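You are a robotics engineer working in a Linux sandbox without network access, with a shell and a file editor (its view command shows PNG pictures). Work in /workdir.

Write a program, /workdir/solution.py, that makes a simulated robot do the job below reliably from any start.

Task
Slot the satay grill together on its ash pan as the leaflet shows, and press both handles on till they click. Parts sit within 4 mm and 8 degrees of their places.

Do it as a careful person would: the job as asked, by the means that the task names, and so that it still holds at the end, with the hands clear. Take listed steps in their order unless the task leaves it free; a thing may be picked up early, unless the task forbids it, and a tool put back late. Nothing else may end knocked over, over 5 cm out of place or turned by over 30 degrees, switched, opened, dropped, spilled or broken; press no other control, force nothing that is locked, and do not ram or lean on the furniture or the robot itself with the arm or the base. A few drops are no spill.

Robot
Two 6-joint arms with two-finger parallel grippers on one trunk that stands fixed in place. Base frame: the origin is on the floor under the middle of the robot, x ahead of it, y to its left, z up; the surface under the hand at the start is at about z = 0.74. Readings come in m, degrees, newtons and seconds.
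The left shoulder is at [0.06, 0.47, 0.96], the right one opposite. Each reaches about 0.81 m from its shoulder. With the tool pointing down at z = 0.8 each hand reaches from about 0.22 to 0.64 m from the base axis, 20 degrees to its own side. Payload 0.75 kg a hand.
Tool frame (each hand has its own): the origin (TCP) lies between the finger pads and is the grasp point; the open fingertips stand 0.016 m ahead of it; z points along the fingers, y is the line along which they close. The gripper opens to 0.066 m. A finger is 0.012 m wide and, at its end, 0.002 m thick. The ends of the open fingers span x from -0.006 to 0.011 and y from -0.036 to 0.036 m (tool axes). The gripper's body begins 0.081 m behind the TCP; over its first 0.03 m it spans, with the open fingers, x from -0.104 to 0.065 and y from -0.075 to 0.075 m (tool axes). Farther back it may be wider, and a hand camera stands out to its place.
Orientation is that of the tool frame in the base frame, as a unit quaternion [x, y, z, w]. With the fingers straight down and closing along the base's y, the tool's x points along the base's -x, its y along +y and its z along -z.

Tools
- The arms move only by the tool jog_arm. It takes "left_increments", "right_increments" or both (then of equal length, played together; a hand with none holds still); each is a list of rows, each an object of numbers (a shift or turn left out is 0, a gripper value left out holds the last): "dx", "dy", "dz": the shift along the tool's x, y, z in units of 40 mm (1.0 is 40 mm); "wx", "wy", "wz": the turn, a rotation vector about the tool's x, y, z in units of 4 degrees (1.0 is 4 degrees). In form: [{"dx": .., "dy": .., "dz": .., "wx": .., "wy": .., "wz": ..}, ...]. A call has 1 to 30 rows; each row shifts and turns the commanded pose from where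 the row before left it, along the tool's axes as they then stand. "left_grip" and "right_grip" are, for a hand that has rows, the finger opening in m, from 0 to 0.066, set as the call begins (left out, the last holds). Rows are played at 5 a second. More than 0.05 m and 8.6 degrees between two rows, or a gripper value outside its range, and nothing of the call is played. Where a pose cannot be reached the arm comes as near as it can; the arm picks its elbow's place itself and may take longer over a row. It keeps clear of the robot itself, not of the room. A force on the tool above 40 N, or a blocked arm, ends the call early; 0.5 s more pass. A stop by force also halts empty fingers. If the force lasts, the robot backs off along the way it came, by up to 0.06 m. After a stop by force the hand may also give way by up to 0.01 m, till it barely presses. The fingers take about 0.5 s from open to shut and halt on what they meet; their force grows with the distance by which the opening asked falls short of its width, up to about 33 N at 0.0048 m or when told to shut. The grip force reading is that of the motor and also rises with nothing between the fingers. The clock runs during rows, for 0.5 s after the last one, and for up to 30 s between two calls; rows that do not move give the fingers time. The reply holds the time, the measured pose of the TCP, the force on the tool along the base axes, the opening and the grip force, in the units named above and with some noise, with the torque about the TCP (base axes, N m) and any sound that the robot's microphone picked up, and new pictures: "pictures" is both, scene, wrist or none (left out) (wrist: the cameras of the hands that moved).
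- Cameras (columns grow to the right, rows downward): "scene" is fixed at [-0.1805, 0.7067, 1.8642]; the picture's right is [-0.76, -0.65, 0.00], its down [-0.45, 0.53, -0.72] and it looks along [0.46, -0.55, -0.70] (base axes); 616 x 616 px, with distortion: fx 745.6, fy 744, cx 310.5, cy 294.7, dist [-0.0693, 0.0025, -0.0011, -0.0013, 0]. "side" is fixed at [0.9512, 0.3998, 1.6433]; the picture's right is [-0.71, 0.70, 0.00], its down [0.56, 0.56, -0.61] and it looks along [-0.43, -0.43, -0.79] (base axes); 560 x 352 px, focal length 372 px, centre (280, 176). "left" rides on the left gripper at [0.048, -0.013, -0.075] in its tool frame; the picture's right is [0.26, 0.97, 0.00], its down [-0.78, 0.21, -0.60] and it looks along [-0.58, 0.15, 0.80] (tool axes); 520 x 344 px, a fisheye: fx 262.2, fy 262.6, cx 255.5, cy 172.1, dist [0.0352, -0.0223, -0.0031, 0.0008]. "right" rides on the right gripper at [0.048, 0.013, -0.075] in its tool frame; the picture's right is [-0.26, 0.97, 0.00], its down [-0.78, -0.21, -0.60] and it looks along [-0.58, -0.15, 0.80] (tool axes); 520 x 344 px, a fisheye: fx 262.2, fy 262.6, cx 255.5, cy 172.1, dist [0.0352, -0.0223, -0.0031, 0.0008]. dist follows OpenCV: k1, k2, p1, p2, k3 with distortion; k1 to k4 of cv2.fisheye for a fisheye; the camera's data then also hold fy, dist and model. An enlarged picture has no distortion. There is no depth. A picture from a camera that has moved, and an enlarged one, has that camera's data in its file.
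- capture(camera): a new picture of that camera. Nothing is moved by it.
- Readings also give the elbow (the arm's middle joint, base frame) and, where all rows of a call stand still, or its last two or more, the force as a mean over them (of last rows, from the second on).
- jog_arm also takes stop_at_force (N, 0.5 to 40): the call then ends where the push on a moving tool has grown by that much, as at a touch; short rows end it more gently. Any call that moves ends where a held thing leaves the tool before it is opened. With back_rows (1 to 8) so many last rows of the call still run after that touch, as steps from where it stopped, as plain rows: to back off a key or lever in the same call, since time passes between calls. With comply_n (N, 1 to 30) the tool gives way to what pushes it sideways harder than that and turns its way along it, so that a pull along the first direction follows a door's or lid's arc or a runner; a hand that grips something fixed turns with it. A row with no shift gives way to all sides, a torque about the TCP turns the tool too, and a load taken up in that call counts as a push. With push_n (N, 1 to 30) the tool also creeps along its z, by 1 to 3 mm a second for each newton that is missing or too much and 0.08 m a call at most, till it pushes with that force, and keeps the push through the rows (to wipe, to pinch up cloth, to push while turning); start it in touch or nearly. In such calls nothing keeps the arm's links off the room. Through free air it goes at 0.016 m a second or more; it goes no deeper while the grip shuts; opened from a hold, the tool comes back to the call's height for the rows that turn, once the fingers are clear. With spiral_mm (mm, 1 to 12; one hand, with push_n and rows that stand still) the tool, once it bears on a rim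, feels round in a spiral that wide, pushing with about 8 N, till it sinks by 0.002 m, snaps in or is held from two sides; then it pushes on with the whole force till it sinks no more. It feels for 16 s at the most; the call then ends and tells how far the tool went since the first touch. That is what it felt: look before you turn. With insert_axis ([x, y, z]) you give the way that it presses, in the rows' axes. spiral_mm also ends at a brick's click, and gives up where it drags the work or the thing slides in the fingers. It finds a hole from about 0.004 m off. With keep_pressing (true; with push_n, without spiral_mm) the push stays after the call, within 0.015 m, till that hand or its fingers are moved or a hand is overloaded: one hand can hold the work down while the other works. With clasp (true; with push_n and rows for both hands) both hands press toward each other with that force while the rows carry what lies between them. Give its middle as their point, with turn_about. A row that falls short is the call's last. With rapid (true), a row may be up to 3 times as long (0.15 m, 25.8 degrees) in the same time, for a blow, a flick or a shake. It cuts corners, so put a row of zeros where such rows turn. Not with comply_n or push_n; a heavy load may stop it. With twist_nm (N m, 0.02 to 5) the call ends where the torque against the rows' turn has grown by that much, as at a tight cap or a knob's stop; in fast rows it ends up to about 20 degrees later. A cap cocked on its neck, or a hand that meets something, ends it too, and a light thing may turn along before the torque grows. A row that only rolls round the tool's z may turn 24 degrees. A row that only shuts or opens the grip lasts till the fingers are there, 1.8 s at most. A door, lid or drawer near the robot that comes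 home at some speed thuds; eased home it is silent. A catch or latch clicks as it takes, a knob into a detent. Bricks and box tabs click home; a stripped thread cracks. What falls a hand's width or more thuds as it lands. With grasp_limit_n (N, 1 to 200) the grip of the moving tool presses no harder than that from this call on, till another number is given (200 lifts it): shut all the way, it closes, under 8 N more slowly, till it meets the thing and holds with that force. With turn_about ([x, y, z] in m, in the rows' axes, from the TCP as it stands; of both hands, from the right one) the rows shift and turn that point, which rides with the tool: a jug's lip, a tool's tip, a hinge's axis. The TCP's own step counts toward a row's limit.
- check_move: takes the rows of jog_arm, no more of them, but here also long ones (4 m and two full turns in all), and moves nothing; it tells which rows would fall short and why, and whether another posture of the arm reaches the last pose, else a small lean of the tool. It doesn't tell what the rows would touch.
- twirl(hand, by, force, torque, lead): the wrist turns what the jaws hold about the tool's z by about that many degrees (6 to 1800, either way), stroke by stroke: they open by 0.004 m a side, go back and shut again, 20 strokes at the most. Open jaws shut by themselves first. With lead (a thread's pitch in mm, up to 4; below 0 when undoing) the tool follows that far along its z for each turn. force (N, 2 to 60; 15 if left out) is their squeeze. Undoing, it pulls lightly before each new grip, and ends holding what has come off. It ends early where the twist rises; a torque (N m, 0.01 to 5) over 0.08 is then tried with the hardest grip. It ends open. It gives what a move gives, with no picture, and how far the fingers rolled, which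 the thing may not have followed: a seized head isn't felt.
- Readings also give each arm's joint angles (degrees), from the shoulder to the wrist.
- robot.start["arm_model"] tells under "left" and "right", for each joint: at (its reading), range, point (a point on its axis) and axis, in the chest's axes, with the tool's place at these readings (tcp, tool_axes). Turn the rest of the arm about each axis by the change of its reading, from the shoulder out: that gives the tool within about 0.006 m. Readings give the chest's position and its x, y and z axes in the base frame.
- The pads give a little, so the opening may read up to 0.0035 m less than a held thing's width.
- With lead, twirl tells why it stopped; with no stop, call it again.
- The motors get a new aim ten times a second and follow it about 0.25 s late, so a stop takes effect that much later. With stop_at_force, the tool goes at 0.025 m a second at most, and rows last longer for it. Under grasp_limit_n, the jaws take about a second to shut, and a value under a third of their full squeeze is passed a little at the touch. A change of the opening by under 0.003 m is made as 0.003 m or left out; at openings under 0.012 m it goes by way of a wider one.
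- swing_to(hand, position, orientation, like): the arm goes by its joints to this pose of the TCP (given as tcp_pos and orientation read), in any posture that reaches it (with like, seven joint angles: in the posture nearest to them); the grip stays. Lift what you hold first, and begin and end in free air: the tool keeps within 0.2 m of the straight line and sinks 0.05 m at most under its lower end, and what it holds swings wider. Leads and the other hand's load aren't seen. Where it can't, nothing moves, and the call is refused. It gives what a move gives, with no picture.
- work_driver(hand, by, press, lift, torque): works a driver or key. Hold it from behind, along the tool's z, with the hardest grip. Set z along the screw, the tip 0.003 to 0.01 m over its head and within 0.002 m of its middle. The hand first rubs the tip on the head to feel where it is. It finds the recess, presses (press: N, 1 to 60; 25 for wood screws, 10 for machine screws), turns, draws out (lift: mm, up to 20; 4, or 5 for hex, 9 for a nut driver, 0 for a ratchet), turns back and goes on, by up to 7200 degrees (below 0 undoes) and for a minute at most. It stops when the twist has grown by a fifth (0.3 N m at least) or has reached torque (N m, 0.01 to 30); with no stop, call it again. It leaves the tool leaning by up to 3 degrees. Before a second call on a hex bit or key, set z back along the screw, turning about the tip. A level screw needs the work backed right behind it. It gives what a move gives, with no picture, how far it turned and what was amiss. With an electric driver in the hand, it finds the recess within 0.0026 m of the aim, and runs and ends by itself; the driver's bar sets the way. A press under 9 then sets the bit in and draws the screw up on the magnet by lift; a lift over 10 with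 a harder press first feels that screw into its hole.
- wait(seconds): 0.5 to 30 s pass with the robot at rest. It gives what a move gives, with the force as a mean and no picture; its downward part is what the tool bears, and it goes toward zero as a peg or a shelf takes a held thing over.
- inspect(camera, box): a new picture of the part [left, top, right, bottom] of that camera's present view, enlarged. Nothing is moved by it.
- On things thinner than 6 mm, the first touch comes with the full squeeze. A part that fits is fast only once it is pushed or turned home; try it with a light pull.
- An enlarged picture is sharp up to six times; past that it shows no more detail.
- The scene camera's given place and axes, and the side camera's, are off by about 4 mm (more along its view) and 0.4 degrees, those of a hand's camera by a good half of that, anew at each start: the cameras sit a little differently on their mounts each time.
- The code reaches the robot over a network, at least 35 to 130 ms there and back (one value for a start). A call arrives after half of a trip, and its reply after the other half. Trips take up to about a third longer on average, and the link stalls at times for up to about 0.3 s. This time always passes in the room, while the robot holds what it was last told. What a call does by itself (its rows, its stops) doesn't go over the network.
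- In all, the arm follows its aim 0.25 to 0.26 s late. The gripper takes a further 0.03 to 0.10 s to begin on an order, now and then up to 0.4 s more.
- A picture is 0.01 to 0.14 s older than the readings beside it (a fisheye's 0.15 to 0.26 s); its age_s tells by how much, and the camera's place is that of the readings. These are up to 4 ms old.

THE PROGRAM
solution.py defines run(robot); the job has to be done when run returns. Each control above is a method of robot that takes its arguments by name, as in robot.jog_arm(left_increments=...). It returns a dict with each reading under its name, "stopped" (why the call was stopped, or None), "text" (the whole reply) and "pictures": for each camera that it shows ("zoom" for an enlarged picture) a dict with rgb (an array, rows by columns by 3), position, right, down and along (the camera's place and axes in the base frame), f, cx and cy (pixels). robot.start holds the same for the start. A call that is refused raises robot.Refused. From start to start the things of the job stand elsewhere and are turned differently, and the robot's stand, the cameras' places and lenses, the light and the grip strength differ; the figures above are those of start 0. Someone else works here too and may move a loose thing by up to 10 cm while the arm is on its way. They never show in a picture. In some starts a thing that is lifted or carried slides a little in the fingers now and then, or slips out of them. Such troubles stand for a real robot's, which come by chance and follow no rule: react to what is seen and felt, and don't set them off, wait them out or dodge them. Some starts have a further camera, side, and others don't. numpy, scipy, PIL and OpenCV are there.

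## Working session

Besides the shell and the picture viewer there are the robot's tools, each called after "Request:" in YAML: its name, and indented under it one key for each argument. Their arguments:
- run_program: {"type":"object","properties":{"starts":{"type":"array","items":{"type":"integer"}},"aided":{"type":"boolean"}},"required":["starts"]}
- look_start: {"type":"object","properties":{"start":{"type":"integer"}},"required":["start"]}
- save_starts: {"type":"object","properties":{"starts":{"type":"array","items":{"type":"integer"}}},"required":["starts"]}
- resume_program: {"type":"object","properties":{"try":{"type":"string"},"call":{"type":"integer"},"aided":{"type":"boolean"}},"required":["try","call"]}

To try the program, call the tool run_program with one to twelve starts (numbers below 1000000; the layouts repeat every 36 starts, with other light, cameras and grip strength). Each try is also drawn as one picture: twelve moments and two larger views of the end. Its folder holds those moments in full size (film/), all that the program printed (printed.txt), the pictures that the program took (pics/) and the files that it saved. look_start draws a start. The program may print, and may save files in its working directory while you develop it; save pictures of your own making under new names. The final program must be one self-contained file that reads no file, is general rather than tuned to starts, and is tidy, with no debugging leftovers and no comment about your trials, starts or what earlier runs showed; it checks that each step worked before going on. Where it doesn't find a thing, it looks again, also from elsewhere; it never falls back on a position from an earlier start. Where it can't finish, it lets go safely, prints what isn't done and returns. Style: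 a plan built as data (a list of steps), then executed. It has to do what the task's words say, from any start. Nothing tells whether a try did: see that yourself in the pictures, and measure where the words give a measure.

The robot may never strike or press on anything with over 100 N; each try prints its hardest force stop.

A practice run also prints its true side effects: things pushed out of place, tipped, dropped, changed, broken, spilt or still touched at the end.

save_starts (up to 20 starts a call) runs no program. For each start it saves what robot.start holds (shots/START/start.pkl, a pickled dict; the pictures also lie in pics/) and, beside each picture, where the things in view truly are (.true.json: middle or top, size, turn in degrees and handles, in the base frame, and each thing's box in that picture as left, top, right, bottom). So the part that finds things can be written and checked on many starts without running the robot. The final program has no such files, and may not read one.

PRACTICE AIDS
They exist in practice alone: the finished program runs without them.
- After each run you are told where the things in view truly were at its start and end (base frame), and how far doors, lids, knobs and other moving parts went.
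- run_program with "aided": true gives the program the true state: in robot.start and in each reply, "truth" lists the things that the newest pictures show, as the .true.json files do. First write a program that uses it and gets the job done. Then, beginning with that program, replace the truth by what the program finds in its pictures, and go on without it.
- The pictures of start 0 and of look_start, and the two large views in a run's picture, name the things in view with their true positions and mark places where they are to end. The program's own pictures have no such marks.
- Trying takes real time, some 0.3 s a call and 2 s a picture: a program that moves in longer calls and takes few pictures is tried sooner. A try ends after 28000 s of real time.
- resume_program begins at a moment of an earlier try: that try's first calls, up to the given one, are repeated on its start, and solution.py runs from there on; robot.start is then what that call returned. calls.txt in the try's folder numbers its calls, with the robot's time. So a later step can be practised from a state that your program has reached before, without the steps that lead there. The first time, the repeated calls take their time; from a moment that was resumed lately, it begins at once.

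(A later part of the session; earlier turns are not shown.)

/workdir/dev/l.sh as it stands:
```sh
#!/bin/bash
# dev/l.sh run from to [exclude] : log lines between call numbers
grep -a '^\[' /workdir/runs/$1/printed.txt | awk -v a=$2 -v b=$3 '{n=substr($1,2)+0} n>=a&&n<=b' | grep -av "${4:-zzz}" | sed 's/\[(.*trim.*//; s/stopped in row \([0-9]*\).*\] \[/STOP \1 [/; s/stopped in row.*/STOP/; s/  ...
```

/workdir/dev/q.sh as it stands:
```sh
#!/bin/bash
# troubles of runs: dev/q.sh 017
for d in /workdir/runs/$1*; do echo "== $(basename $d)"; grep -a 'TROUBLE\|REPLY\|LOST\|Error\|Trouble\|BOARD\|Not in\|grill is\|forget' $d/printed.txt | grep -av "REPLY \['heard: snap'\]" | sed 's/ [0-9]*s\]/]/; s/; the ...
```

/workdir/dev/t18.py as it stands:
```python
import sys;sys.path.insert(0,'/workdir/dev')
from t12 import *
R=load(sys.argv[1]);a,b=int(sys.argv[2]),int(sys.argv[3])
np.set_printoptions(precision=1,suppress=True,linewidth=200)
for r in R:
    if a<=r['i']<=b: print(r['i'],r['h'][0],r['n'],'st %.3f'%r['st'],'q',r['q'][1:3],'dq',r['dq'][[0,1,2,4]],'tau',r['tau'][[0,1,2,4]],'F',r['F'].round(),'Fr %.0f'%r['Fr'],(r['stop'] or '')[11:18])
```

Request:
run_program:
  starts: [3,6,10,11,0,15,16,7,39,40]

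```text
start 3: the program ran to its end; ended at 1210 s after 803 calls; force stops 0; side effects: none; picture: runs/022_start3/film.png
truly, at the start (base frame, m): end plate middle [0.49, 0.18, 0.802], turned -90.0 degrees; end plate middle [0.49, 0.32, 0.802], turned -90.0 degrees; dividing plate middle [0.49, 0.25, 0.781], turned -90.0 degrees; side plate middle [0.672, 0.265, 0.784], turned -90.0 degrees; side plate middle [0.612, 0.265, 0.784], turned -90.0 degrees; charcoal grate middle [0.614, -0.24, 0.773], turned -114.0 degrees; charcoal grate middle [0.686, -0.397, 0.773], turned -73.0 degrees; grill bar middle [0.456, -0.19, 0.754], turned 36.0 degrees; grill bar middle [0.719, -0.201, 0.754], turned -3.0 degrees; grill bar middle [0.476, -0.28, 0.754], turned -88.0 degrees; grill bar middle [0.447, -0.305, 0.754], turned 89.0 degrees; grill bar middle [0.494, -0.345, 0.754], turned -90.0 degrees; wooden handle middle [0.56, -0.423, 0.762], turned 110.0 degrees; wooden handle middle [0.458, -0.469, 0.759], turned -30.0 degrees; grill kitting board middle [0.56, -0.025, 0.753], turned -90.0 degrees; ash pan middle [0.575, -0.025, 0.76], turned -90.0 degrees
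truly, at the end (base frame, m): end plate middle [0.539, 0.075, 0.808], turned -86.0 degrees; end plate middle [0.552, -0.125, 0.808], turned -86.0 degrees; dividing plate middle [0.545, -0.025, 0.787], turned 94.0 degrees; side plate middle [0.498, -0.028, 0.806], turned -86.0 degrees; side plate middle [0.592, -0.022, 0.806], turned -86.0 degrees; charcoal grate middle [0.549, -0.076, 0.779], turned -86.0 degrees; charcoal grate middle [0.542, 0.026, 0.779], turned -86.0 degrees; grill bar middle [0.542, 0.011, 0.839], turned 94.0 degrees; grill bar middle [0.55, -0.096, 0.839], turned -86.0 degrees; grill bar middle [0.542, 0.047, 0.839], turned -86.0 degrees; grill bar middle [0.548, -0.061, 0.839], turned -86.0 degrees; grill bar middle [0.546, -0.025, 0.839], turned 93.0 degrees; wooden handle middle [0.552, -0.124, 0.856], turned 94.0 degrees; wooden handle middle [0.539, 0.075, 0.856], turned 95.0 degrees

start 6: the program ran to its end; ended at 1202 s after 777 calls; force stops 1, the hardest at 40 N; side effects: none; picture: runs/022_start6/film.png
truly, at the start (base frame, m): end plate middle [0.49, 0.18, 0.802], turned -90.0 degrees; end plate middle [0.49, 0.32, 0.802], turned -90.0 degrees; dividing plate middle [0.49, 0.25, 0.781], turned -90.0 degrees; side plate middle [0.672, 0.265, 0.784], turned -90.0 degrees; side plate middle [0.612, 0.265, 0.784], turned -90.0 degrees; charcoal grate middle [0.648, -0.24, 0.773], turned -90.0 degrees; charcoal grate middle [0.721, -0.434, 0.769], turned -119.0 degrees; grill bar middle [0.528, -0.258, 0.754], turned -95.0 degrees; grill bar middle [0.494, -0.231, 0.754], turned -90.0 degrees; grill bar middle [0.381, -0.257, 0.744], turned -8.0 degrees; grill bar middle [0.494, -0.307, 0.754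], turned -90.0 degrees; grill bar middle [0.494, -0.345, 0.754], turned -90.0 degrees; wooden handle middle [0.524, -0.468, 0.759], turned -147.0 degrees; wooden handle middle [0.603, -0.368, 0.762], turned 164.0 degrees; ash pan middle [0.575, -0.025, 0.76], turned -90.0 degrees; grill kitting board middle [0.56, -0.025, 0.753], turned -90.0 degrees
truly, at the end (base frame, m): end plate middle [0.533, 0.073, 0.808], turned -86.0 degrees; end plate middle [0.547, -0.127, 0.808], turned -86.0 degrees; dividing plate middle [0.54, -0.027, 0.787], turned 94.0 degrees; side plate middle [0.493, -0.03, 0.806], turned -86.0 degrees; side plate middle [0.587, -0.023, 0.806], turned -86.0 degrees; charcoal grate middle [0.542, -0.078, 0.779], turned -86.0 degrees; charcoal grate middle [0.535, 0.022, 0.779], turned -86.0 degrees; grill bar middle [0.534, 0.044, 0.839], turned -86.0 degrees; grill bar middle [0.543, -0.063, 0.839], turned -85.0 degrees; grill bar middle [0.547, -0.098, 0.839], turned 48.0 degrees; grill bar middle [0.537, 0.009, 0.839], turned -86.0 degrees; grill bar middle [0.54, -0.027, 0.839], turned 94.0 degrees; wooden handle middle [0.533, 0.073, 0.856], turned -86.0 degrees; wooden handle middle [0.547, -0.127, 0.856], turned 94.0 degrees

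start 10: the program ran to its end; ended at 1093 s after 717 calls; force stops 0; side effects: none; picture: runs/022_start10/film.png
truly, at the start (base frame, m): end plate middle [0.39, 0.18, 0.802], turned -90.0 degrees; end plate middle [0.39, 0.32, 0.802], turned -90.0 degrees; dividing plate middle [0.39, 0.25, 0.781], turned -90.0 degrees; side plate middle [0.572, 0.265, 0.784], turned -90.0 degrees; side plate middle [0.512, 0.265, 0.784], turned -90.0 degrees; charcoal grate middle [0.548, -0.24, 0.773], turned -90.0 degrees; charcoal grate middle [0.549, -0.466, 0.769], turned -171.0 degrees; grill bar middle [0.288, -0.293, 0.744], turned 178.0 degrees; grill bar middle [0.301, -0.444, 0.754], turned -44.0 degrees; grill bar middle [0.394, -0.269, 0.754], turned -90.0 degrees; grill bar middle [0.396, -0.201, 0.754], turned -96.0 degrees; grill bar middle [0.635, -0.401, 0.744], turned -177.0 degrees; wooden handle middle [0.412, -0.372, 0.762], turned 96.0 degrees; wooden handle middle [0.342, -0.34, 0.762], turned 175.0 degrees; ash pan middle [0.475, -0.025, 0.76], turned -90.0 degrees; grill kitting board middle [0.46, -0.025, 0.753], turned -90.0 degrees
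truly, at the end (base frame, m): end plate middle [0.475, 0.075, 0.808], turned 90.0 degrees; end plate middle [0.475, -0.125, 0.808], turned -90.0 degrees; dividing plate middle [0.475, -0.025, 0.787], turned -90.0 degrees; side plate middle [0.522, -0.025, 0.806], turned -90.0 degrees; side plate middle [0.428, -0.024, 0.806], turned -90.0 degrees; charcoal grate middle [0.476, -0.074, 0.779], turned -90.0 degrees; charcoal grate middle [0.475, 0.024, 0.779], turned 90.0 degrees; grill bar middle [0.475, -0.06, 0.839], turned 90.0 degrees; grill bar middle [0.475, 0.012, 0.839], turned 90.0 degrees; grill bar middle [0.475, -0.024, 0.839], turned 90.0 degrees; grill bar middle [0.474, 0.048, 0.839], turned 90.0 degrees; grill bar middle [0.476, -0.096, 0.839], turned 90.0 degrees; wooden handle middle [0.475, -0.125, 0.856], turned 90.0 degrees; wooden handle middle [0.475, 0.075, 0.856], turned -90.0 degrees; green work t-shirt middle [0.643, 0.543, 0.784], its own corners (two of the hem, then the upper outer ends) [[0.737, 0.551, 0.743], [0.633, 0.525, 0.742], [0.724, 0.671, 0.752], [0.712, 0.483, 0.741]], the middle of its top edge [0.533, 0.575, 0.745], 12% lying open

start 11: the program ran to its end; ended at 1061 s after 683 calls; force stops 1, the hardest at 40 N; side effects: none; picture: runs/022_start11/film.png
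truly, at the start (base frame, m): end plate middle [0.44, 0.18, 0.802], turned -90.0 degrees; end plate middle [0.44, 0.32, 0.802], turned -90.0 degrees; dividing plate middle [0.44, 0.25, 0.781], turned -90.0 degrees; side plate middle [0.622, 0.265, 0.784], turned -90.0 degrees; side plate middle [0.562, 0.265, 0.784], turned -90.0 degrees; charcoal grate middle [0.598, -0.24, 0.773], turned -90.0 degrees; charcoal grate middle [0.648, -0.361, 0.773], turned 151.0 degrees; grill bar middle [0.335, -0.412, 0.744], turned -1.0 degrees; grill bar middle [0.525, -0.468, 0.752], turned -161.0 degrees; grill bar middle [0.353, -0.18, 0.754], turned 170.0 degrees; grill bar middle [0.39, -0.282, 0.754], turned 87.0 degrees; grill bar middle [0.444, -0.345, 0.754], turned -90.0 degrees; wooden handle middle [0.483, -0.296, 0.762], turned -173.0 degrees; wooden handle middle [0.403, -0.414, 0.762], turned 175.0 degrees; grill kitting board middle [0.51, -0.025, 0.753], turned -90.0 degrees; ash pan middle [0.525, -0.025, 0.76], turned -90.0 degrees
truly, at the end (base frame, m): end plate middle [0.525, 0.075, 0.808], turned 90.0 degrees; end plate middle [0.525, -0.125, 0.808], turned -90.0 degrees; dividing plate middle [0.525, -0.025, 0.787], turned 90.0 degrees; side plate middle [0.477, -0.025, 0.806], turned -90.0 degrees; side plate middle [0.572, -0.025, 0.806], turned -90.0 degrees; charcoal grate middle [0.525, 0.025, 0.779], turned -90.0 degrees; charcoal grate middle [0.523, -0.076, 0.779], turned 90.0 degrees; grill bar middle [0.525, -0.098, 0.839], turned -82.0 degrees; grill bar middle [0.525, -0.061, 0.839], turned -90.0 degrees; grill bar middle [0.525, 0.01, 0.839], turned 90.0 degrees; grill bar middle [0.526, 0.047, 0.839], turned 90.0 degrees; grill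 bar middle [0.525, -0.025, 0.839], turned 90.0 degrees; wooden handle middle [0.525, 0.074, 0.856], turned 90.0 degrees; wooden handle middle [0.525, -0.125, 0.856], turned 89.0 degrees

start 0: the program ran to its end; ended at 1041 s after 654 calls; force stops 0; side effects: none; picture: runs/022_start0/film.png
truly, at the start (base frame, m): end plate middle [0.44, 0.18, 0.802], turned -90.0 degrees; end plate middle [0.44, 0.32, 0.802], turned -90.0 degrees; dividing plate middle [0.44, 0.25, 0.781], turned -90.0 degrees; side plate middle [0.622, 0.265, 0.784], turned -90.0 degrees; side plate middle [0.562, 0.265, 0.784], turned -90.0 degrees; charcoal grate middle [0.598, -0.24, 0.773], turned -90.0 degrees; charcoal grate middle [0.684, -0.38, 0.769], turned -121.0 degrees; grill bar middle [0.444, -0.193, 0.754], turned -90.0 degrees; grill bar middle [0.444, -0.231, 0.754], turned -90.0 degrees; grill bar middle [0.339, -0.202, 0.746], turned -5.0 degrees; grill bar middle [0.444, -0.307, 0.754], turned -90.0 degrees; grill bar middle [0.444, -0.345, 0.754], turned -90.0 degrees; wooden handle middle [0.479, -0.429, 0.762], turned 98.0 degrees; wooden handle middle [0.361, -0.412, 0.762], turned -125.0 degrees; ash pan middle [0.525, -0.025, 0.76], turned -90.0 degrees; grill kitting board middle [0.51, -0.025, 0.753], turned -90.0 degrees
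truly, at the end (base frame, m): end plate middle [0.525, -0.125, 0.808], turned 90.0 degrees; end plate middle [0.525, 0.075, 0.808], turned 90.0 degrees; dividing plate middle [0.525, -0.025, 0.787], turned 90.0 degrees; side plate middle [0.478, -0.025, 0.806], turned -90.0 degrees; side plate middle [0.572, -0.025, 0.806], turned -90.0 degrees; charcoal grate middle [0.525, -0.075, 0.779], turned -90.0 degrees; charcoal grate middle [0.523, 0.025, 0.779], turned -90.0 degrees; grill bar middle [0.527, -0.061, 0.839], turned -91.0 degrees; grill bar middle [0.525, 0.047, 0.839], turned 90.0 degrees; grill bar middle [0.525, -0.097, 0.839], turned -177.0 degrees; grill bar middle [0.526, 0.011, 0.839], turned -90.0 degrees; grill bar middle [0.525, -0.025, 0.839], turned 90.0 degrees; wooden handle middle [0.525, -0.124, 0.856], turned -90.0 degrees; wooden handle middle [0.525, 0.075, 0.856], turned 91.0 degrees

start 15: the program ran to its end; ended at 1591 s after 936 calls; force stops 2, the hardest at 40 N; side effects: none; picture: runs/022_start15/film.png
truly, at the start (base frame, m): end plate middle [0.39, 0.18, 0.802], turned -90.0 degrees; end plate middle [0.39, 0.32, 0.802], turned -90.0 degrees; dividing plate middle [0.39, 0.25, 0.781], turned -90.0 degrees; side plate middle [0.572, 0.265, 0.784], turned -90.0 degrees; side plate middle [0.512, 0.265, 0.784], turned -90.0 degrees; charcoal grate middle [0.532, -0.286, 0.773], turned -87.0 degrees; charcoal grate middle [0.635, -0.417, 0.771], turned -5.0 degrees; grill bar middle [0.302, -0.192, 0.754], turned -8.0 degrees; grill bar middle [0.416, -0.461, 0.753], turned -18.0 degrees; grill bar middle [0.406, -0.268, 0.754], turned 28.0 degrees; grill bar middle [0.291, -0.34, 0.744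], turned 178.0 degrees; grill bar middle [0.394, -0.345, 0.754], turned -90.0 degrees; wooden handle middle [0.366, -0.18, 0.762], turned -98.0 degrees; wooden handle middle [0.517, -0.389, 0.762], turned 60.0 degrees; grill kitting board middle [0.46, -0.025, 0.753], turned -90.0 degrees; ash pan middle [0.475, -0.025, 0.76], turned -90.0 degrees
truly, at the end (base frame, m): end plate middle [0.475, 0.075, 0.808], turned 90.0 degrees; end plate middle [0.475, -0.125, 0.808], turned -90.0 degrees; dividing plate middle [0.475, -0.025, 0.787], turned -90.0 degrees; side plate middle [0.522, -0.025, 0.806], turned -90.0 degrees; side plate middle [0.428, -0.025, 0.806], turned -90.0 degrees; charcoal grate middle [0.474, -0.076, 0.779], turned 90.0 degrees; charcoal grate middle [0.475, 0.024, 0.779], turned 90.0 degrees; grill bar middle [0.474, -0.061, 0.839], turned -90.0 degrees; grill bar middle [0.475, 0.047, 0.839], turned 90.0 degrees; grill bar middle [0.476, -0.025, 0.839], turned -90.0 degrees; grill bar middle [0.475, -0.097, 0.839], turned -90.0 degrees; grill bar middle [0.474, 0.011, 0.839], turned 90.0 degrees; wooden handle middle [0.475, -0.125, 0.856], turned 89.0 degrees; wooden handle middle [0.475, 0.075, 0.856], turned -90.0 degrees; green work t-shirt middle [0.643, 0.542, 0.784], its own corners (two of the hem, then the upper outer ends) [[0.737, 0.55, 0.743], [0.633, 0.524, 0.742], [0.724, 0.671, 0.752], [0.712, 0.483, 0.741]], the middle of its top edge [0.533, 0.574, 0.745], 12% lying open

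start 16: the program ran to its end; ended at 1131 s after 807 calls; force stops 1, the hardest at 40 N; side effects: none; picture: runs/022_start16/film.png
truly, at the start (base frame, m): end plate middle [0.44, 0.18, 0.802], turned -90.0 degrees; end plate middle [0.44, 0.32, 0.802], turned -90.0 degrees; dividing plate middle [0.44, 0.25, 0.781], turned -90.0 degrees; side plate middle [0.622, 0.265, 0.784], turned -90.0 degrees; side plate middle [0.562, 0.265, 0.784], turned -90.0 degrees; charcoal grate middle [0.619, -0.244, 0.773], turned 129.0 degrees; charcoal grate middle [0.639, -0.434, 0.769], turned -129.0 degrees; grill bar middle [0.444, -0.193, 0.754], turned -90.0 degrees; grill bar middle [0.421, -0.279, 0.754], turned 87.0 degrees; grill bar middle [0.336, -0.423, 0.751], turned -35.0 degrees; grill bar middle [0.444, -0.307, 0.754], turned -90.0 degrees; grill bar middle [0.536, -0.435, 0.754], turned 164.0 degrees; wooden handle middle [0.467, -0.373, 0.762], turned 151.0 degrees; wooden handle middle [0.485, -0.238, 0.762], turned -87.0 degrees; grill kitting board middle [0.51, -0.025, 0.753], turned -90.0 degrees; ash pan middle [0.525, -0.025, 0.76], turned -90.0 degrees
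truly, at the end (base frame, m): end plate middle [0.524, -0.125, 0.808], turned 90.0 degrees; end plate middle [0.524, 0.075, 0.808], turned -90.0 degrees; dividing plate middle [0.524, -0.025, 0.787], turned -90.0 degrees; side plate middle [0.477, -0.025, 0.806], turned -90.0 degrees; side plate middle [0.572, -0.025, 0.806], turned -90.0 degrees; charcoal grate middle [0.541, 0.025, 0.817], turned 90.0 degrees; charcoal grate middle [0.525, -0.075, 0.779], turned -90.0 degrees; grill bar middle [0.444, -0.193, 0.754], turned -90.0 degrees; grill bar middle [0.421, -0.279, 0.754], turned 87.0 degrees; grill bar middle [0.335, -0.423, 0.751], turned -34.0 degrees; grill bar middle [0.444, -0.307, 0.754], turned -90.0 degrees; grill bar middle [0.536, -0.435, 0.754], turned 164.0 degrees; wooden handle middle [0.467, -0.373, 0.762], turned 151.0 degrees; wooden handle middle [0.485, -0.238, 0.762], turned -87.0 degrees

start 7: the program ran to its end; ended at 934 s after 632 calls; force stops 0; side effects: none; picture: runs/022_start7/film.png
truly, at the start (base frame, m): end plate middle [0.39, 0.13, 0.802], turned -90.0 degrees; end plate middle [0.39, 0.27, 0.802], turned -90.0 degrees; dividing plate middle [0.39, 0.2, 0.781], turned -90.0 degrees; side plate middle [0.572, 0.215, 0.784], turned -90.0 degrees; side plate middle [0.512, 0.215, 0.784], turned -90.0 degrees; charcoal grate middle [0.536, -0.279, 0.773], turned -172.0 degrees; charcoal grate middle [0.589, -0.508, 0.769], turned -32.0 degrees; grill bar middle [0.325, -0.237, 0.754], turned -83.0 degrees; grill bar middle [0.394, -0.281, 0.754], turned -90.0 degrees; grill bar middle [0.384, -0.332, 0.754], turned 87.0 degrees; grill bar middle [0.394, -0.357, 0.754], turned -90.0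 degrees; grill bar middle [0.394, -0.395, 0.754], turned -90.0 degrees; wooden handle middle [0.443, -0.51, 0.761], turned 178.0 degrees; wooden handle middle [0.34, -0.458, 0.762], turned 35.0 degrees; grill kitting board middle [0.46, -0.075, 0.753], turned -90.0 degrees; ash pan middle [0.475, -0.075, 0.76], turned -90.0 degrees
truly, at the end (base frame, m): end plate middle [0.475, 0.025, 0.808], turned 90.0 degrees; end plate middle [0.476, -0.175, 0.808], turned 90.0 degrees; dividing plate middle [0.475, -0.075, 0.787], turned 90.0 degrees; side plate middle [0.429, -0.075, 0.806], turned -90.0 degrees; side plate middle [0.522, -0.075, 0.806], turned -90.0 degrees; charcoal grate middle [0.476, -0.125, 0.779], turned -90.0 degrees; charcoal grate middle [0.475, -0.025, 0.779], turned 90.0 degrees; grill bar middle [0.476, -0.074, 0.839], turned -90.0 degrees; grill bar middle [0.476, -0.002, 0.839], turned 90.0 degrees; grill bar middle [0.476, -0.111, 0.839], turned 90.0 degrees; grill bar middle [0.476, -0.147, 0.839], turned 90.0 degrees; grill bar middle [0.475, -0.039, 0.839], turned 90.0 degrees; wooden handle middle [0.475, 0.025, 0.856], turned -90.0 degrees; wooden handle middle [0.476, -0.174, 0.856], turned -90.0 degrees; green work t-shirt middle [0.643, 0.492, 0.784], its own corners (two of the hem, then the upper outer ends) [[0.737, 0.5, 0.743], [0.633, 0.474, 0.742], [0.724, 0.621, 0.752], [0.712, 0.433, 0.741]], the middle of its top edge [0.533, 0.524, 0.745], 12% lying open

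start 39: the program ran to its end; ended at 651 s after 394 calls; force stops 4, the hardest at 40 N; side effects: none; picture: runs/022_start39/film.png
truly, at the start (base frame, m): end plate middle [0.49, 0.18, 0.802], turned -90.0 degrees; end plate middle [0.49, 0.32, 0.802], turned -90.0 degrees; dividing plate middle [0.49, 0.25, 0.781], turned -90.0 degrees; side plate middle [0.672, 0.265, 0.784], turned -90.0 degrees; side plate middle [0.612, 0.265, 0.784], turned -90.0 degrees; charcoal grate middle [0.614, -0.24, 0.773], turned -114.0 degrees; charcoal grate middle [0.686, -0.397, 0.773], turned -73.0 degrees; grill bar middle [0.456, -0.19, 0.754], turned 36.0 degrees; grill bar middle [0.719, -0.201, 0.754], turned -3.0 degrees; grill bar middle [0.476, -0.28, 0.754], turned -88.0 degrees; grill bar middle [0.447, -0.305, 0.754], turned 89.0 degrees; grill bar middle [0.494, -0.345, 0.754], turned -90.0 degrees; wooden handle middle [0.56, -0.423, 0.762], turned 110.0 degrees; wooden handle middle [0.458, -0.469, 0.759], turned -30.0 degrees; ash pan middle [0.575, -0.025, 0.76], turned -90.0 degrees; grill kitting board middle [0.56, -0.025, 0.753], turned -90.0 degrees
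truly, at the end (base frame, m): end plate middle [0.532, 0.073, 0.808], turned -86.0 degrees; end plate middle [0.546, -0.127, 0.808], turned -86.0 degrees; dividing plate middle [0.539, -0.027, 0.787], turned 94.0 degrees; side plate middle [0.492, -0.03, 0.806], turned -86.0 degrees; side plate middle [0.586, -0.023, 0.806], turned -86.0 degrees; charcoal grate middle [0.541, -0.078, 0.779], turned -86.0 degrees; charcoal grate middle [0.679, -0.389, 0.773], turned -68.0 degrees; grill bar middle [0.434, -0.2, 0.754], turned 41.0 degrees; grill bar middle [0.697, -0.191, 0.754], turned 1.0 degrees; grill bar middle [0.461, -0.288, 0.754], turned -84.0 degrees; grill bar middle [0.434, -0.315, 0.754], turned 93.0 degrees; grill bar middle [0.484, -0.351, 0.754], turned -86.0 degrees; wooden handle middle [0.555, -0.424, 0.762], turned 115.0 degrees; wooden handle middle [0.457, -0.478, 0.759], turned -28.0 degrees

start 40: the program ran to its end; ended at 1304 s after 814 calls; force stops 0; side effects: none; picture: runs/022_start40/film.png
truly, at the start (base frame, m): end plate middle [0.49, 0.18, 0.802], turned -90.0 degrees; end plate middle [0.49, 0.32, 0.802], turned -90.0 degrees; dividing plate middle [0.49, 0.25, 0.781], turned -90.0 degrees; side plate middle [0.672, 0.265, 0.784], turned -90.0 degrees; side plate middle [0.612, 0.265, 0.784], turned -90.0 degrees; charcoal grate middle [0.679, -0.257, 0.773], turned -172.0 degrees; charcoal grate middle [0.648, -0.37, 0.773], turned -90.0 degrees; grill bar middle [0.627, -0.466, 0.751], turned -72.0 degrees; grill bar middle [0.436, -0.184, 0.754], turned 26.0 degrees; grill bar middle [0.494, -0.269, 0.754], turned -90.0 degrees; grill bar middle [0.494, -0.307, 0.754], turned -90.0 degrees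; grill bar middle [0.458, -0.347, 0.754], turned 104.0 degrees; wooden handle middle [0.517, -0.437, 0.762], turned -26.0 degrees; wooden handle middle [0.443, -0.468, 0.759], turned 179.0 degrees; grill kitting board middle [0.56, -0.025, 0.753], turned -90.0 degrees; ash pan middle [0.575, -0.025, 0.76], turned -90.0 degrees
truly, at the end (base frame, m): end plate middle [0.54, 0.074, 0.808], turned -87.0 degrees; end plate middle [0.552, -0.126, 0.808], turned -87.0 degrees; dividing plate middle [0.546, -0.026, 0.787], turned 93.0 degrees; side plate middle [0.499, -0.029, 0.806], turned -87.0 degrees; side plate middle [0.593, -0.024, 0.806], turned -87.0 degrees; charcoal grate middle [0.548, -0.077, 0.779], turned -87.0 degrees; charcoal grate middle [0.542, 0.024, 0.779], turned -87.0 degrees; grill bar middle [0.549, -0.099, 0.839], turned -87.0 degrees; grill bar middle [0.546, -0.026, 0.839], turned 93.0 degrees; grill bar middle [0.547, -0.062, 0.839], turned 93.0 degrees; grill bar middle [0.54, 0.046, 0.839], turned -87.0 degrees; grill bar middle [0.543, 0.009, 0.839], turned 94.0 degrees; wooden handle middle [0.552, -0.126, 0.856], turned 92.0 degrees; wooden handle middle [0.54, 0.073, 0.856], turned -87.0 degrees
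```

```bash
cd /workdir; cp -r src dev/src_022; dev/q.sh 022 110; python3 -c "
import cv2;i=cv2.imread('runs/022_start6/film.png');print(i.shape);cv2.imwrite('v/f6.png',i[i.shape[0]//2:])"
```

```text
== 022_start0
 1 The grill is together and both handles have clicked.
== 022_start10
 1 [363] LOST bar
 1 [495] REPLY ['stopped in row 7 (right hand): the held thing left the tool
 1 [495] TROUBLE the bar slipped out of the right hand
 1 The grill is together and both handles have clicked.
== 022_start11
 1 [266] REPLY ['stopped in row 30 (left hand): the force on the tool passed its limit at 40 N 
 1 [266] TROUBLE the left arm is held up
 1 The grill is together and both handles have clicked.
== 022_start15
 1 [524] REPLY ['stopped in row 6 (right hand): the held thing left the tool
 1 [524] TROUBLE the bar slipped out of the right hand
 1 [526] LOST bar
 1 [675] TROUBLE the handle does not come loose
 1 [764] TROUBLE the left handle does not go in
 1 [870] REPLY ['stopped in row 3 (left hand): the force on the tool passed its limit at 40 N 
 1 [902] REPLY ['stopped in row 2 (left hand): the force on the tool passed its limit at 40 N 
 1 The grill is together and both handles have clicked.
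== 022_start16
 1 [330] REPLY ['stopped in row 21 (right hand): the force on the tool passed its limit at 40 N 
 1 [330] TROUBLE the right arm is held up
 1 [362] REPLY ['stopped in row 9 (right hand): the held thing left the tool
 1 [362] TROUBLE the grate slipped out of the right hand
 1 [369] LOST grate
 1 [394] LOST grate
 1 [558] TROUBLE no grate is within reach
 1 [641] TROUBLE no grate is within reach
 1 [724] TROUBLE no grate is within reach
 1 [807] TROUBLE no grate is within reach
 1 Trouble: no grate is within reach
 1 Not in place: left grate, middle bar, inner left bar, outer left bar, inner right bar, outer right bar, rig
== 022_start3
 1 [138] TROUBLE the right end plate does not go in
 1 [300] BOARD AT [-29.96 -1.13 0. -0. 0.01 3.73] [77, 252, 654, 653, 654]
 1 [618] LOST bar
 1 The grill is together and both handles have clicked.
== 022_start39
 1 [223] BOARD AT [-34.63 -2.25 0. -0.01 0. 4.38] [51, 55, 361, 366, 367]
 1 [375] TROUBLE the right arm finds no free way
 1 [377] TROUBLE the right arm finds no free way
 1 [379] TROUBLE the right arm finds no free way
 1 [382] REPLY ['stopped in row 4 (right hand): the force on the tool passed its limit at 40 N 
 1 [382] TROUBLE the right arm is held up
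 1 [385] REPLY ['stopped in row 4 (right hand): the force on the tool passed its limit at 40 N 
 1 [385] TROUBLE the right arm is held up
 1 [388] REPLY ['stopped in row 4 (right hand): the force on the tool passed its limit at 40 N 
 1 [388] TROUBLE the right arm is held up
 1 Trouble: the right arm is held up
 1 [390] REPLY ['stopped in row 3 (right hand): the force on the tool passed its limit at 40 N 
 1 Trouble: the right arm is held up
 1 Not in place: right grate, left grate, middle bar, inner left bar, outer left bar, inner right bar, outer r
== 022_start40
 1 [244] BOARD AT [-28.46 -2.09 0. 0.02 0.01 3.54] [99, 182, 623, 619, 622]
 1 The grill is together and both handles have clicked.
== 022_start6
 1 [253] BOARD AT [-35.03 -2.88 -0. 0.01 0. 4.37] [91, 113, 562, 567, 563]
 1 [385] TROUBLE the grate has moved
 1 [397] REPLY ['stopped in row 12 (right hand): the force on the tool passed its limit at 40 N 
 1 [397] TROUBLE the right arm is held up
 1 [609] TROUBLE the bar has moved
 1 The grill is together and both handles have clicked.
== 022_start7
 1 The grill is together and both handles have clicked.
(1000, 1280, 3)
```

View /workdir/v/f6.png

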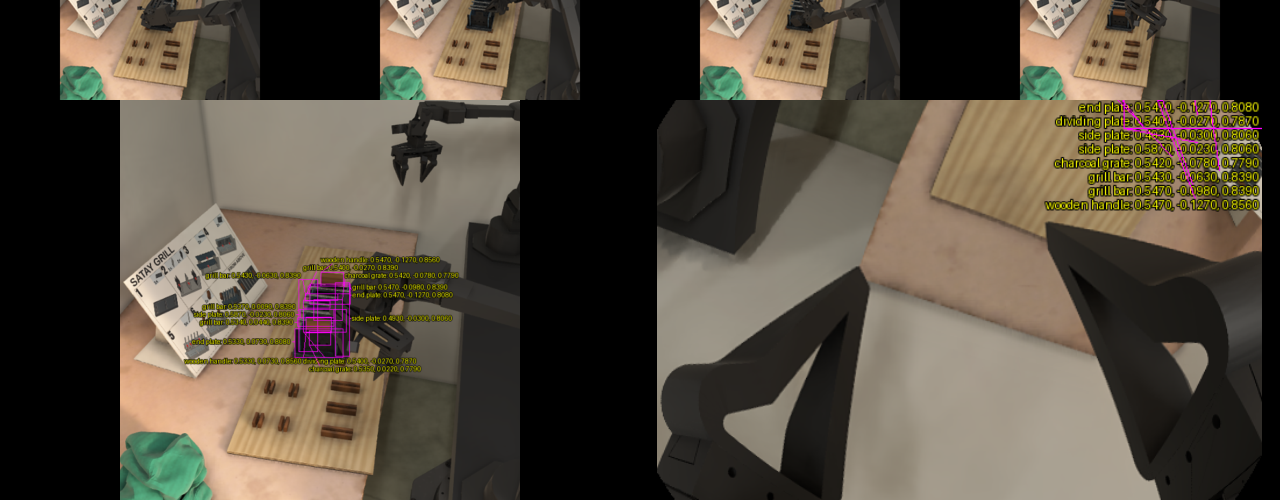

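```bash
cd /workdir && python3 - <<'E'
import glob,cv2,numpy as np
ims=[]
for s in (6,0,11):
    fs=sorted(glob.glob(f'runs/022_start{s}/pics/*.png'),key=lambda f:int(f.split('/')[-1].split('_')[0]))
    fs=[f for f in fs[-4:]];print(fs)
    i=cv2.imread(fs[-3] if s!=6 else fs[-2]);ims.append(cv2.resize(i,(int(i.shape[1]*520/i.shape[0]),520)))
cv2.imwrite('v/aud.jpg',np.hstack(ims))
E
dev/l.sh 022_start16 325 400 'aim\|travel\|glide' 140 | head -40
```

```text
['runs/022_start6/pics/828_left.png', 'runs/022_start6/pics/829_right.png', 'runs/022_start6/pics/830_zoom.png', 'runs/022_start6/pics/831_zoom.png']
['runs/022_start0/pics/700_left.png', 'runs/022_start0/pics/701_right.png', 'runs/022_start0/pics/702_zoom.png', 'runs/022_start0/pics/703_zoom.png']
['runs/022_start11/pics/733_left.png', 'runs/022_start11/pics/734_right.png', 'runs/022_start11/pics/735_zoom.png', 'runs/022_start11/pics/736_zoom.png']
[326] grasp right grate 3.8 [-0.5 0. -0.72 0.08 0.1 0.07]
[327] way directly 6.5 r#1 c6.5 lean45 at(12,49) w4/25 s575 n2
[330] REPLY ['STOP 21 [11.7, 6.7, -1.4]
[330] TROUBLE the right arm is held up
[330] way directly 7.2 r#1 c7.2 lean45 at(12,49) w4/25 s576 n2
[338] see grate 115 0.86 [-2.92 -2.06 -4.73 -2.48 0.44 0.31] 
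[339] down 78 [ 2.56 -1.22 77.34 0.58 -0.11 0.85] [12.5, 8.8, 3.1]
[340] down 69 [ 6.75 5.05 71.21 1.42 -0.19 0.03] [-5.2, -5.0, -0.3]
[342] down 69 [ 8.61 4.92 65.02 0.88 -0.75 0.01] [-16.1, -14.1, -2.4]
[343] down 66 [ 2.44 5.12 68.39 1.35 -0.38 -0.14] [4.8, 0.1, 2.1]
[345] down 66 [ 3.04 4.52 62.05 1.11 -0.63 0.12] [3.0, 1.6, 0.7]
[346] down 55 [ 1.57 5.12 59.11 1.44 -0.36 0.28] [-7.7, -7.9, 2.1]
[347] down 55 [ 0.27 4.42 57.64 1.29 -0.01 0.04] [-12.1, -9.5, 2.3]
[349] down 55 [ 0.88 3.96 56.17 1.36 -0.15 0.42] [3.8, 1.5, 2.9]
[354] see grate 61 0.84 [-0.43 5.18 -0.2 6.51 0.67 -0.46] 
[356] down 55 [ 2.14 6.84 60.26 1.64 0.18 0.1 ] [-13.8, -12.8, 1.7]
[358] down 55 [ 1.08 6.59 59.77 1.45 0.22 0.05] [-18.7, -14.5, 1.7]
[359] down 55 [ 0.64 4.47 53.48 1.3 0. 0.05] [15.9, 10.6, 4.0]
[360] down 34 [-1.52 3.38 43.72 1.59 0.37 0.28] [-7.9, -6.9, 5.2]
[361] down 34 [-0.43 2.15 37.84 1.16 0.18 0.3 ] [-17.1, -12.3, 2.8]
[362] REPLY ['STOP 9 [12.9, 8.9, 0.8]
[362] TROUBLE the grate slipped out of the right hand
[364] way directly 12.3 r#0 c5.8 lean45 at(-12,50) w4/25 s574 n3 | r#0 c6.5 lean45 at(-12,50) w4/25 s574 n27
[369] see grate 27 0.23 [-0.42 -1.89 -0.06 -0.08 -0.26 -0.9 ] 
[369] LOST grate
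[388] hunt grate 0.32 [19, 54] 97 0.51 [560.2 12.54 803.62]
[388] way by_the_board 17.8 l#0 c5.2 lean42 at(10,51) w4/32 s574 n44 | l#9 c1.3 lean36 at(10,51) w4/32 s535 n93 | r#9 c1.8 lean45 at(12,50) 
[394] see grate 24 0.37 [-0.76 0.12 -0.33 0.13 0.25 -0.13] 
[394] LOST grate
```

View /workdir/v/aud.jpg

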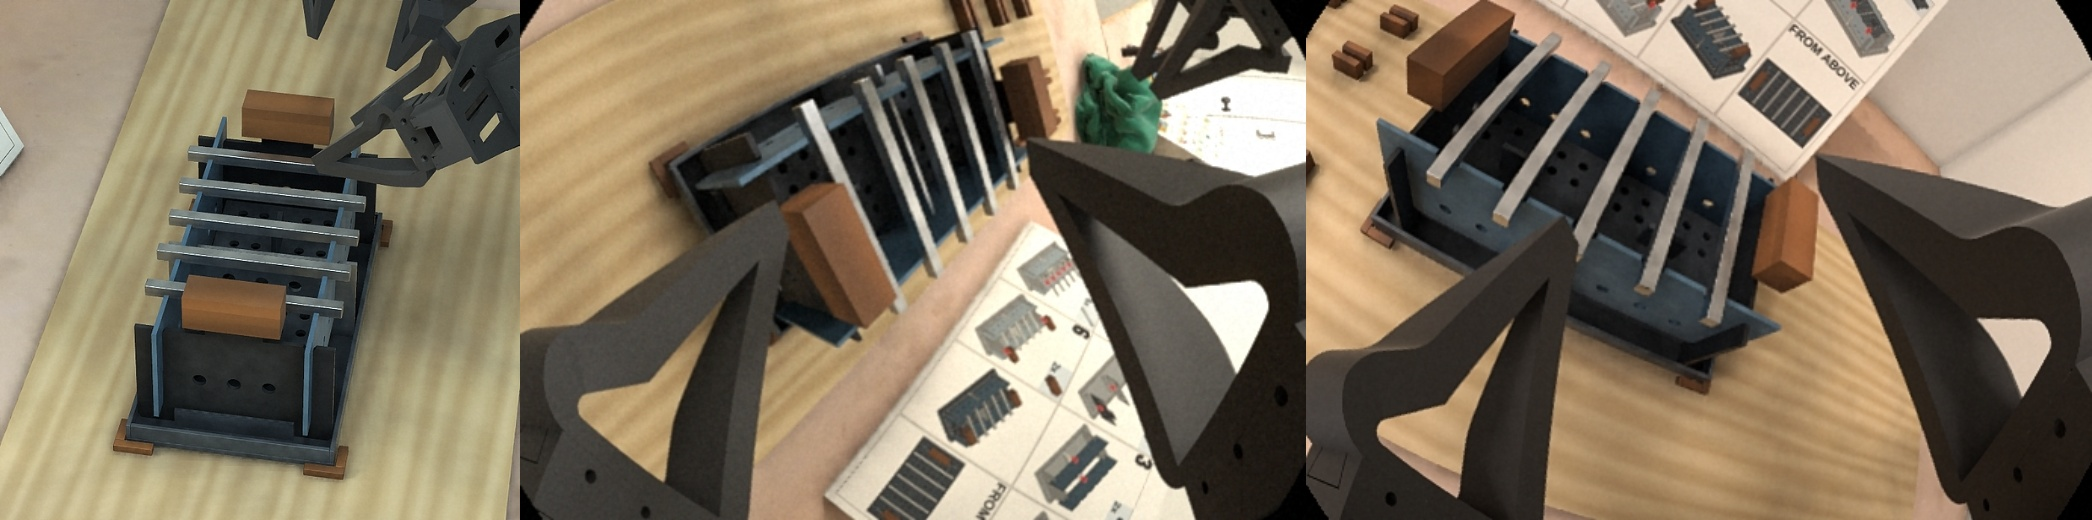

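```bash
cd /workdir && dev/l.sh 022_start16 326 334 zzz 140; python3 dev/t18.py 022_start16 327 332; dev/l.sh 022_start11 264 270 zzz 140; python3 dev/t18.py 022_start11 265 268;  dev/l.sh 022_start6 395 400 zzz 140; python3 dev/t18.py 022_start6 395 399
```

```text
[326] grasp right grate 3.8 [-0.5 0. -0.72 0.08 0.1 0.07]
[327] way directly 6.5 r#1 c6.5 lean45 at(12,49) w4/25 s575 n2
[330] REPLY ['STOP 21 [11.7, 6.7, -1.4]
[330] TROUBLE the right arm is held up
[330] way directly 7.2 r#1 c7.2 lean45 at(12,49) w4/25 s576 n2
[331] travel right 3 err [-0.02 1.38 -0.23 0.43 0.09 0.46]
[332] aim left 4.6629491641042735 31 [-0.17 0.06 0.1 ]
[333] travel left 19 err [-0.05 -0.04 0.44 -0.17 -0.19 0.98]
327 r 14 st 0.418 q [ 21.3 103.9] dq [ -0.1 -13.3  -1.9   6.4] tau [-0.3  3.9  2.4 -0.5] F [ 1.  0. -9.] Fr -1 
328 r 30 st 0.590 q [37.6 37.8] dq [-17.6  16.3 -66.1  36.4] tau [0.7 5.6 5.2 2.7] F [ -9.  -8. -12.] Fr -16 
329 r 30 st 0.604 q [47.6 21.3] dq [ -6.   10.  -16.5   5.4] tau [1.3 2.4 3.2 3.3] F [-12. -10.  -6.] Fr -17 
330 r 30 st 0.603 q [60.8 21.4] dq [ -3.5  13.2   0.1 -10. ] tau [-2.3  1.  -0.7 -2.1] F [12.  7. -1.] Fr 13 row 21 
331 r 21 st 0.581 q [55.2 44.2] dq [  0.   -5.6  22.8 -21.2] tau [-3.4 -1.8 -4.7 -4.2] F [22. 15.  1.] Fr 26 
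332 r 1 st 0.581 q [55.1 44.3] dq [ 0.  -0.1  0.1  0. ] tau [-1.7  1.4 -1.1 -2.1] F [10.  7. -3.] Fr 12 
[264] grasp left side plate 2.9 [-1.58 0.98 -0.44 0.19 -0.19 -0.13]
[265] way directly 2.0 l#0 c2.0 lean30 at(28,55) w3/31 s564 n1
[266] REPLY ['STOP 30 [6.8, -5.0, 2.4]
[266] TROUBLE the left arm is held up
[266] way directly 1.9 l#0 c1.9 lean30 at(28,55) w3/31 s564 n1
[267] travel left 5 err [-0.04 0.04 1.13 0.81 -0.52 -0.69]
[268] aim right 2.847407485750263 10 [-0.19 0. 0.1 ]
265 l 8 st 0.568 q [52.8 52. ] dq [-0.1 -3.4 -0.8  3.7] tau [-0.2  5.8  2.9 -0.3] F [ -0.   0. -10.] Fr -1 
266 l 30 st 0.602 q [50.3 23.8] dq [ 33.1  -2.5 -28.2  22.6] tau [-0.8 -0.6 -1.2 -1.3] F [ 7. -5.  2.] Fr 9 row 30 
267 l 12 st 0.572 q [48.4 49.9] dq [  0.   -1.9  26.1 -30.8] tau [-0.4 -1.5 -1.8 -0.9] F [ 4. -3.  2.] Fr 6 
268 l 1 st 0.571 q [48.4 50. ] dq [0.  0.  0.1 0. ] tau [0.5 3.3 2.8 1. ] F [-4.  3. -5.] Fr -6 
[395] way by_the_board 16.3 r#18 c0.7 lean39 at(0,45) w28/56 s510 n5 | l#18 c1.8 lean42 at(0,50) w28/56 s520 n9 | l#8 c11.3 lean42 at(0,50) 
[397] REPLY ['STOP 12 [-15.6, -7.1, -3.0]
[397] TROUBLE the right arm is held up
[397] way by_the_board 16.3 r#18 c0.7 lean39 at(0,45) w28/56 s509 n5 | l#18 c1.8 lean42 at(0,50) w28/56 s520 n9 | l#8 c11.3 lean42 at(0,50) 
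[398] travel right 23 err [ 0.02 0.62 0.16 -0.61 -0.37 0.34]
395 r 6 st 0.568 q [56.2 51.9] dq [ 0.  -1.5 -1.2  3.3] tau [0.4 5.9 3.1 0.2] F [  1.   0. -10.] Fr 0 
396 l 17 st 0.431 q [-10.2 100.5] dq [-52.6 -21.6   1.4  35.9] tau [ 0.1  0.1 -2.9 -2.3] F [ 9. -3.  2.] Fr 8 
397 r 30 st 0.557 q [49.8 57.4] dq [12.9 -6.1  5.7  2.4] tau [-1.8  3.8  5.5  3.3] F [-16.  -7.  -3.] Fr -17 row 12 
398 r 24 st 0.508 q [44.9 77.1] dq [43.1 -4.9 19.7 -4.3] tau [-1.8  1.2  4.4  2.6] F [ -6. -15.   2.] Fr -16 
399 r 1 st 0.509 q [44.9 76.9] dq [ 0.   0.  -0.2  0. ] tau [-1.1  3.5  4.1  1.4] F [-4. -9. -4.] Fr -9 
```

```bash
cd /workdir && dev/l.sh 022_start39 345 394 'aim\|glide' 150; python3 dev/t18.py 022_start39 362 390
```

```text
[347] see grate 59 0.85 [ 0.07 0.12 0.1 0.03 -0. 0.08] 
[348] down 55 [-3.01 0.34 55.16 0.24 0.25 -0.17] [14.5, 16.2, -6.7]
[349] down 34 [-1.11 0.92 32.94 0.4 0.54 -0.15] [-4.8, -4.3, 0.9]
[350] down 19 [-0.46 -1.53 19.4 0.02 0.23 -0.09] [2.0, 2.1, 2.1]
[358] see grate 48 0.87 [-0.86 -2.44 -0.36 -0.09 -0.02 0.2 ] 
[358] PLACED right grate 2.6 mm 0.2 deg [ 2.47 -50.86 5.64]
[358] way by_the_board 72.3 r#0 c56.7 lean21 at(2,52) w4/25 s590 n124 | r#2 c2.4 lean21 at(2,52) w4/32 s489 n603 | r#2 c1.5 lean33 at(0,51) w28/56 s45
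[361] travel right 21 err [-0.11 0.24 -0.4 -0.31 0.32 -0.05]
[365] see grate 31 0.7 [-0.09 -0.02 -0.08 -0.06 0.13 -0.08] 
[373] grasp right grate 3.5 [0.03 0.53 2.48 0.03 0.05 0.31]
[373] way by_the_board 13.6 r#2 c0.4 lean21 at(1,54) w4/32 s488 n5 | r#2 c1.5 lean33 at(0,51) w28/56 s457 n16 | r#3 c9.2 lean33 at(0,51) w28/42 s535 n
[375] TROUBLE the right arm finds no free way
[376] way by_the_board 13.6 r#2 c0.4 lean21 at(1,54) w4/32 s488 n5 | r#2 c1.5 lean33 at(0,51) w28/56 s457 n16 | r#3 c9.2 lean33 at(0,51) w28/42 s535 n
[377] TROUBLE the right arm finds no free way
[378] way by_the_board 13.6 r#2 c0.4 lean21 at(1,54) w4/32 s488 n5 | r#2 c1.5 lean33 at(0,51) w28/56 s457 n16 | r#3 c9.2 lean33 at(0,51) w28/42 s535 n
[379] TROUBLE the right arm finds no free way
[380] way by_the_board 13.6 r#2 c0.4 lean21 at(1,54) w4/32 s488 n5 | r#2 c1.5 lean33 at(0,51) w28/56 s457 n16 | r#3 c9.2 lean33 at(0,51) w28/42 s535 n
[382] REPLY ['STOP 4 [-4.0, -2.1, -1.1]
[382] TROUBLE the right arm is held up
[383] way by_the_board 13.6 r#2 c0.4 lean21 at(1,54) w4/32 s488 n5 | r#2 c1.5 lean33 at(0,51) w28/56 s455 n15 | r#3 c9.2 lean33 at(0,51) w28/42 s535 n
[385] REPLY ['STOP 4 [3.6, 1.7, -0.8]
[385] TROUBLE the right arm is held up
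[386] way by_the_board 13.6 r#2 c0.4 lean21 at(1,54) w4/32 s488 n5 | r#2 c1.5 lean33 at(0,51) w28/56 s455 n15 | r#3 c9.2 lean33 at(0,51) w28/42 s535 n
[388] REPLY ['STOP 4 [-3.1, -3.0, -0.6]
[388] TROUBLE the right arm is held up
[388] way directly 0.4 r#28 c0.4 lean21 at(1,54) w4/32 s527 n11
[390] REPLY ['STOP 3 [-14.1, -9.2, -3.6]
[394] travel right 13 err [ 0.66 0.03 0.49 -0.39 -0.1 0.49]
362 r 1 st 0.597 q [60.6 31.1] dq [ 0.   0.  -1.2  0.8] tau [1.6 3.  4.4 3.8] F [-17. -11.  -2.] Fr -20 
366 r 9 st 0.594 q [61.1 34. ] dq [ 0.1  0.5  2.9 -3.4] tau [1.5 1.9 4.6 4.5] F [-21. -14.   1.] Fr -25 
367 r 9 st 0.594 q [61.1 33.9] dq [ 0.   0.  -0.1  0.3] tau [-0.  -1.8 -1.5 -0.8] F [4. 3. 2.] Fr 5 
368 r 9 st 0.593 q [61.  34.5] dq [ 0.  -0.1  0.6 -0.3] tau [-0.3 -2.5 -3.2 -2.3] F [11.  8.  2.] Fr 14 
369 r 8 st 0.593 q [60.6 34.5] dq [ 0.  -0.4  0.  -0.2] tau [2.1 3.  5.3 4.7] F [-22. -13.  -0.] Fr -26 
370 r 6 st 0.591 q [61.3 37. ] dq [ 0.   0.7  2.5 -3. ] tau [ 0.  -1.4  0.1  1. ] F [-3. -3.  4.] Fr -4 
371 r 6 st 0.590 q [62.1 37.2] dq [ 0.   0.8  0.2 -1.1] tau [-0.6 -1.8 -0.7  0.4] F [-0. -2.  4.] Fr -1 
372 r 3 st 0.590 q [62.1 37.2] dq [0. 0. 0. 0.] tau [ 0.5 -1.7 -0.4  0.6] F [-2. -1.  4.] Fr -2 
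373 r 4 st 0.590 q [62.1 37.2] dq [-0.1  0.   0.   0.2] tau [-0.1 -0.5 -0.6 -0.4] F [2. 2. 0.] Fr 3 
374 r 2 st 0.591 q [62.1 36.7] dq [ 0.   0.  -0.5  0.5] tau [-0.8  0.8 -0.8 -1.3] F [ 7.  4. -3.] Fr 8 
375 l 27 st 0.433 q [-10.1  99.9] dq [-57.4 -44.6  -1.   22.1] tau [-0.   0.9 -0.3 -1. ] F [ 4. -1. -2.] Fr 1 
376 r 2 st 0.591 q [62.  36.7] dq [ 0.   0.  -0.1  0.1] tau [1.  5.  4.8 2.7] F [-12.  -8.  -5.] Fr -15 
377 r 2 st 0.591 q [62.  36.7] dq [0.  0.  0.  0.1] tau [1.4 5.  4.2 2. ] F [-10.  -5.  -6.] Fr -11 
378 r 2 st 0.591 q [62.  36.6] dq [ 0.   0.  -0.1  0.1] tau [1.2 5.  4.3 2.2] F [-10.  -6.  -6.] Fr -12 
379 r 2 st 0.591 q [62.  36.6] dq [0. 0. 0. 0.] tau [1.  3.9 3.2 1.4] F [-7. -4. -5.] Fr -8 
380 r 2 st 0.591 q [62.  36.5] dq [ 0.   0.  -0.1  0.1] tau [0.9 4.9 4.  1.9] F [-9. -5. -6.] Fr -10 
381 r 2 st 0.592 q [62.  35.8] dq [ 0.   0.  -0.7  0.6] tau [1.5 6.2 6.6 4.3] F [-19. -12.  -5.] Fr -23 
382 r 30 st 0.594 q [62.  33.5] dq [ 0.   0.  -2.3  3. ] tau [0.6 1.2 1.3 0.9] F [-4. -2. -1.] Fr -5 row 4 (
383 r 2 st 0.595 q [62.  33.4] dq [ 0.   0.  -0.1  0. ] tau [1.4 3.9 3.9 2.6] F [-11.  -6.  -4.] Fr -13 
384 r 2 st 0.595 q [62.  33.2] dq [ 0.   0.  -0.2  0.1] tau [1.7 5.1 5.7 4. ] F [-18. -11.  -4.] Fr -22 
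385 r 28 st 0.595 q [60.6 33.2] dq [ 0.1 -1.4  0.   1.9] tau [-0.6  0.4 -0.2 -0.4] F [ 4.  2. -1.] Fr 4 row 4 (
386 r 2 st 0.595 q [60.6 33.2] dq [0. 0. 0. 0.] tau [ 0.1  1.6  0.7 -0. ] F [ 2.  1. -2.] Fr 2 
387 r 2 st 0.595 q [60.6 33.2] dq [0. 0. 0. 0.] tau [ 0.   1.4  0.4 -0.2] F [ 2.  2. -2.] Fr 3 
388 r 28 st 0.596 q [59.9 31.6] dq [-0.1 -0.7 -1.6  2.9] tau [-0.1  1.   1.3  1.1] F [-3. -3. -1.] Fr -4 row 4 (
389 r 2 st 0.596 q [59.9 31.9] dq [ 0.1  0.   0.3 -0.4] tau [-1.  -1.3 -2.6 -2.5] F [12.  8.  0.] Fr 14 
390 r 19 st 0.596 q [59.4 32.4] dq [-0.1 -0.5  0.5 -0.1] tau [1.1 3.6 4.3 3.2] F [-14.  -9.  -4.] Fr -17 row 3 (
```

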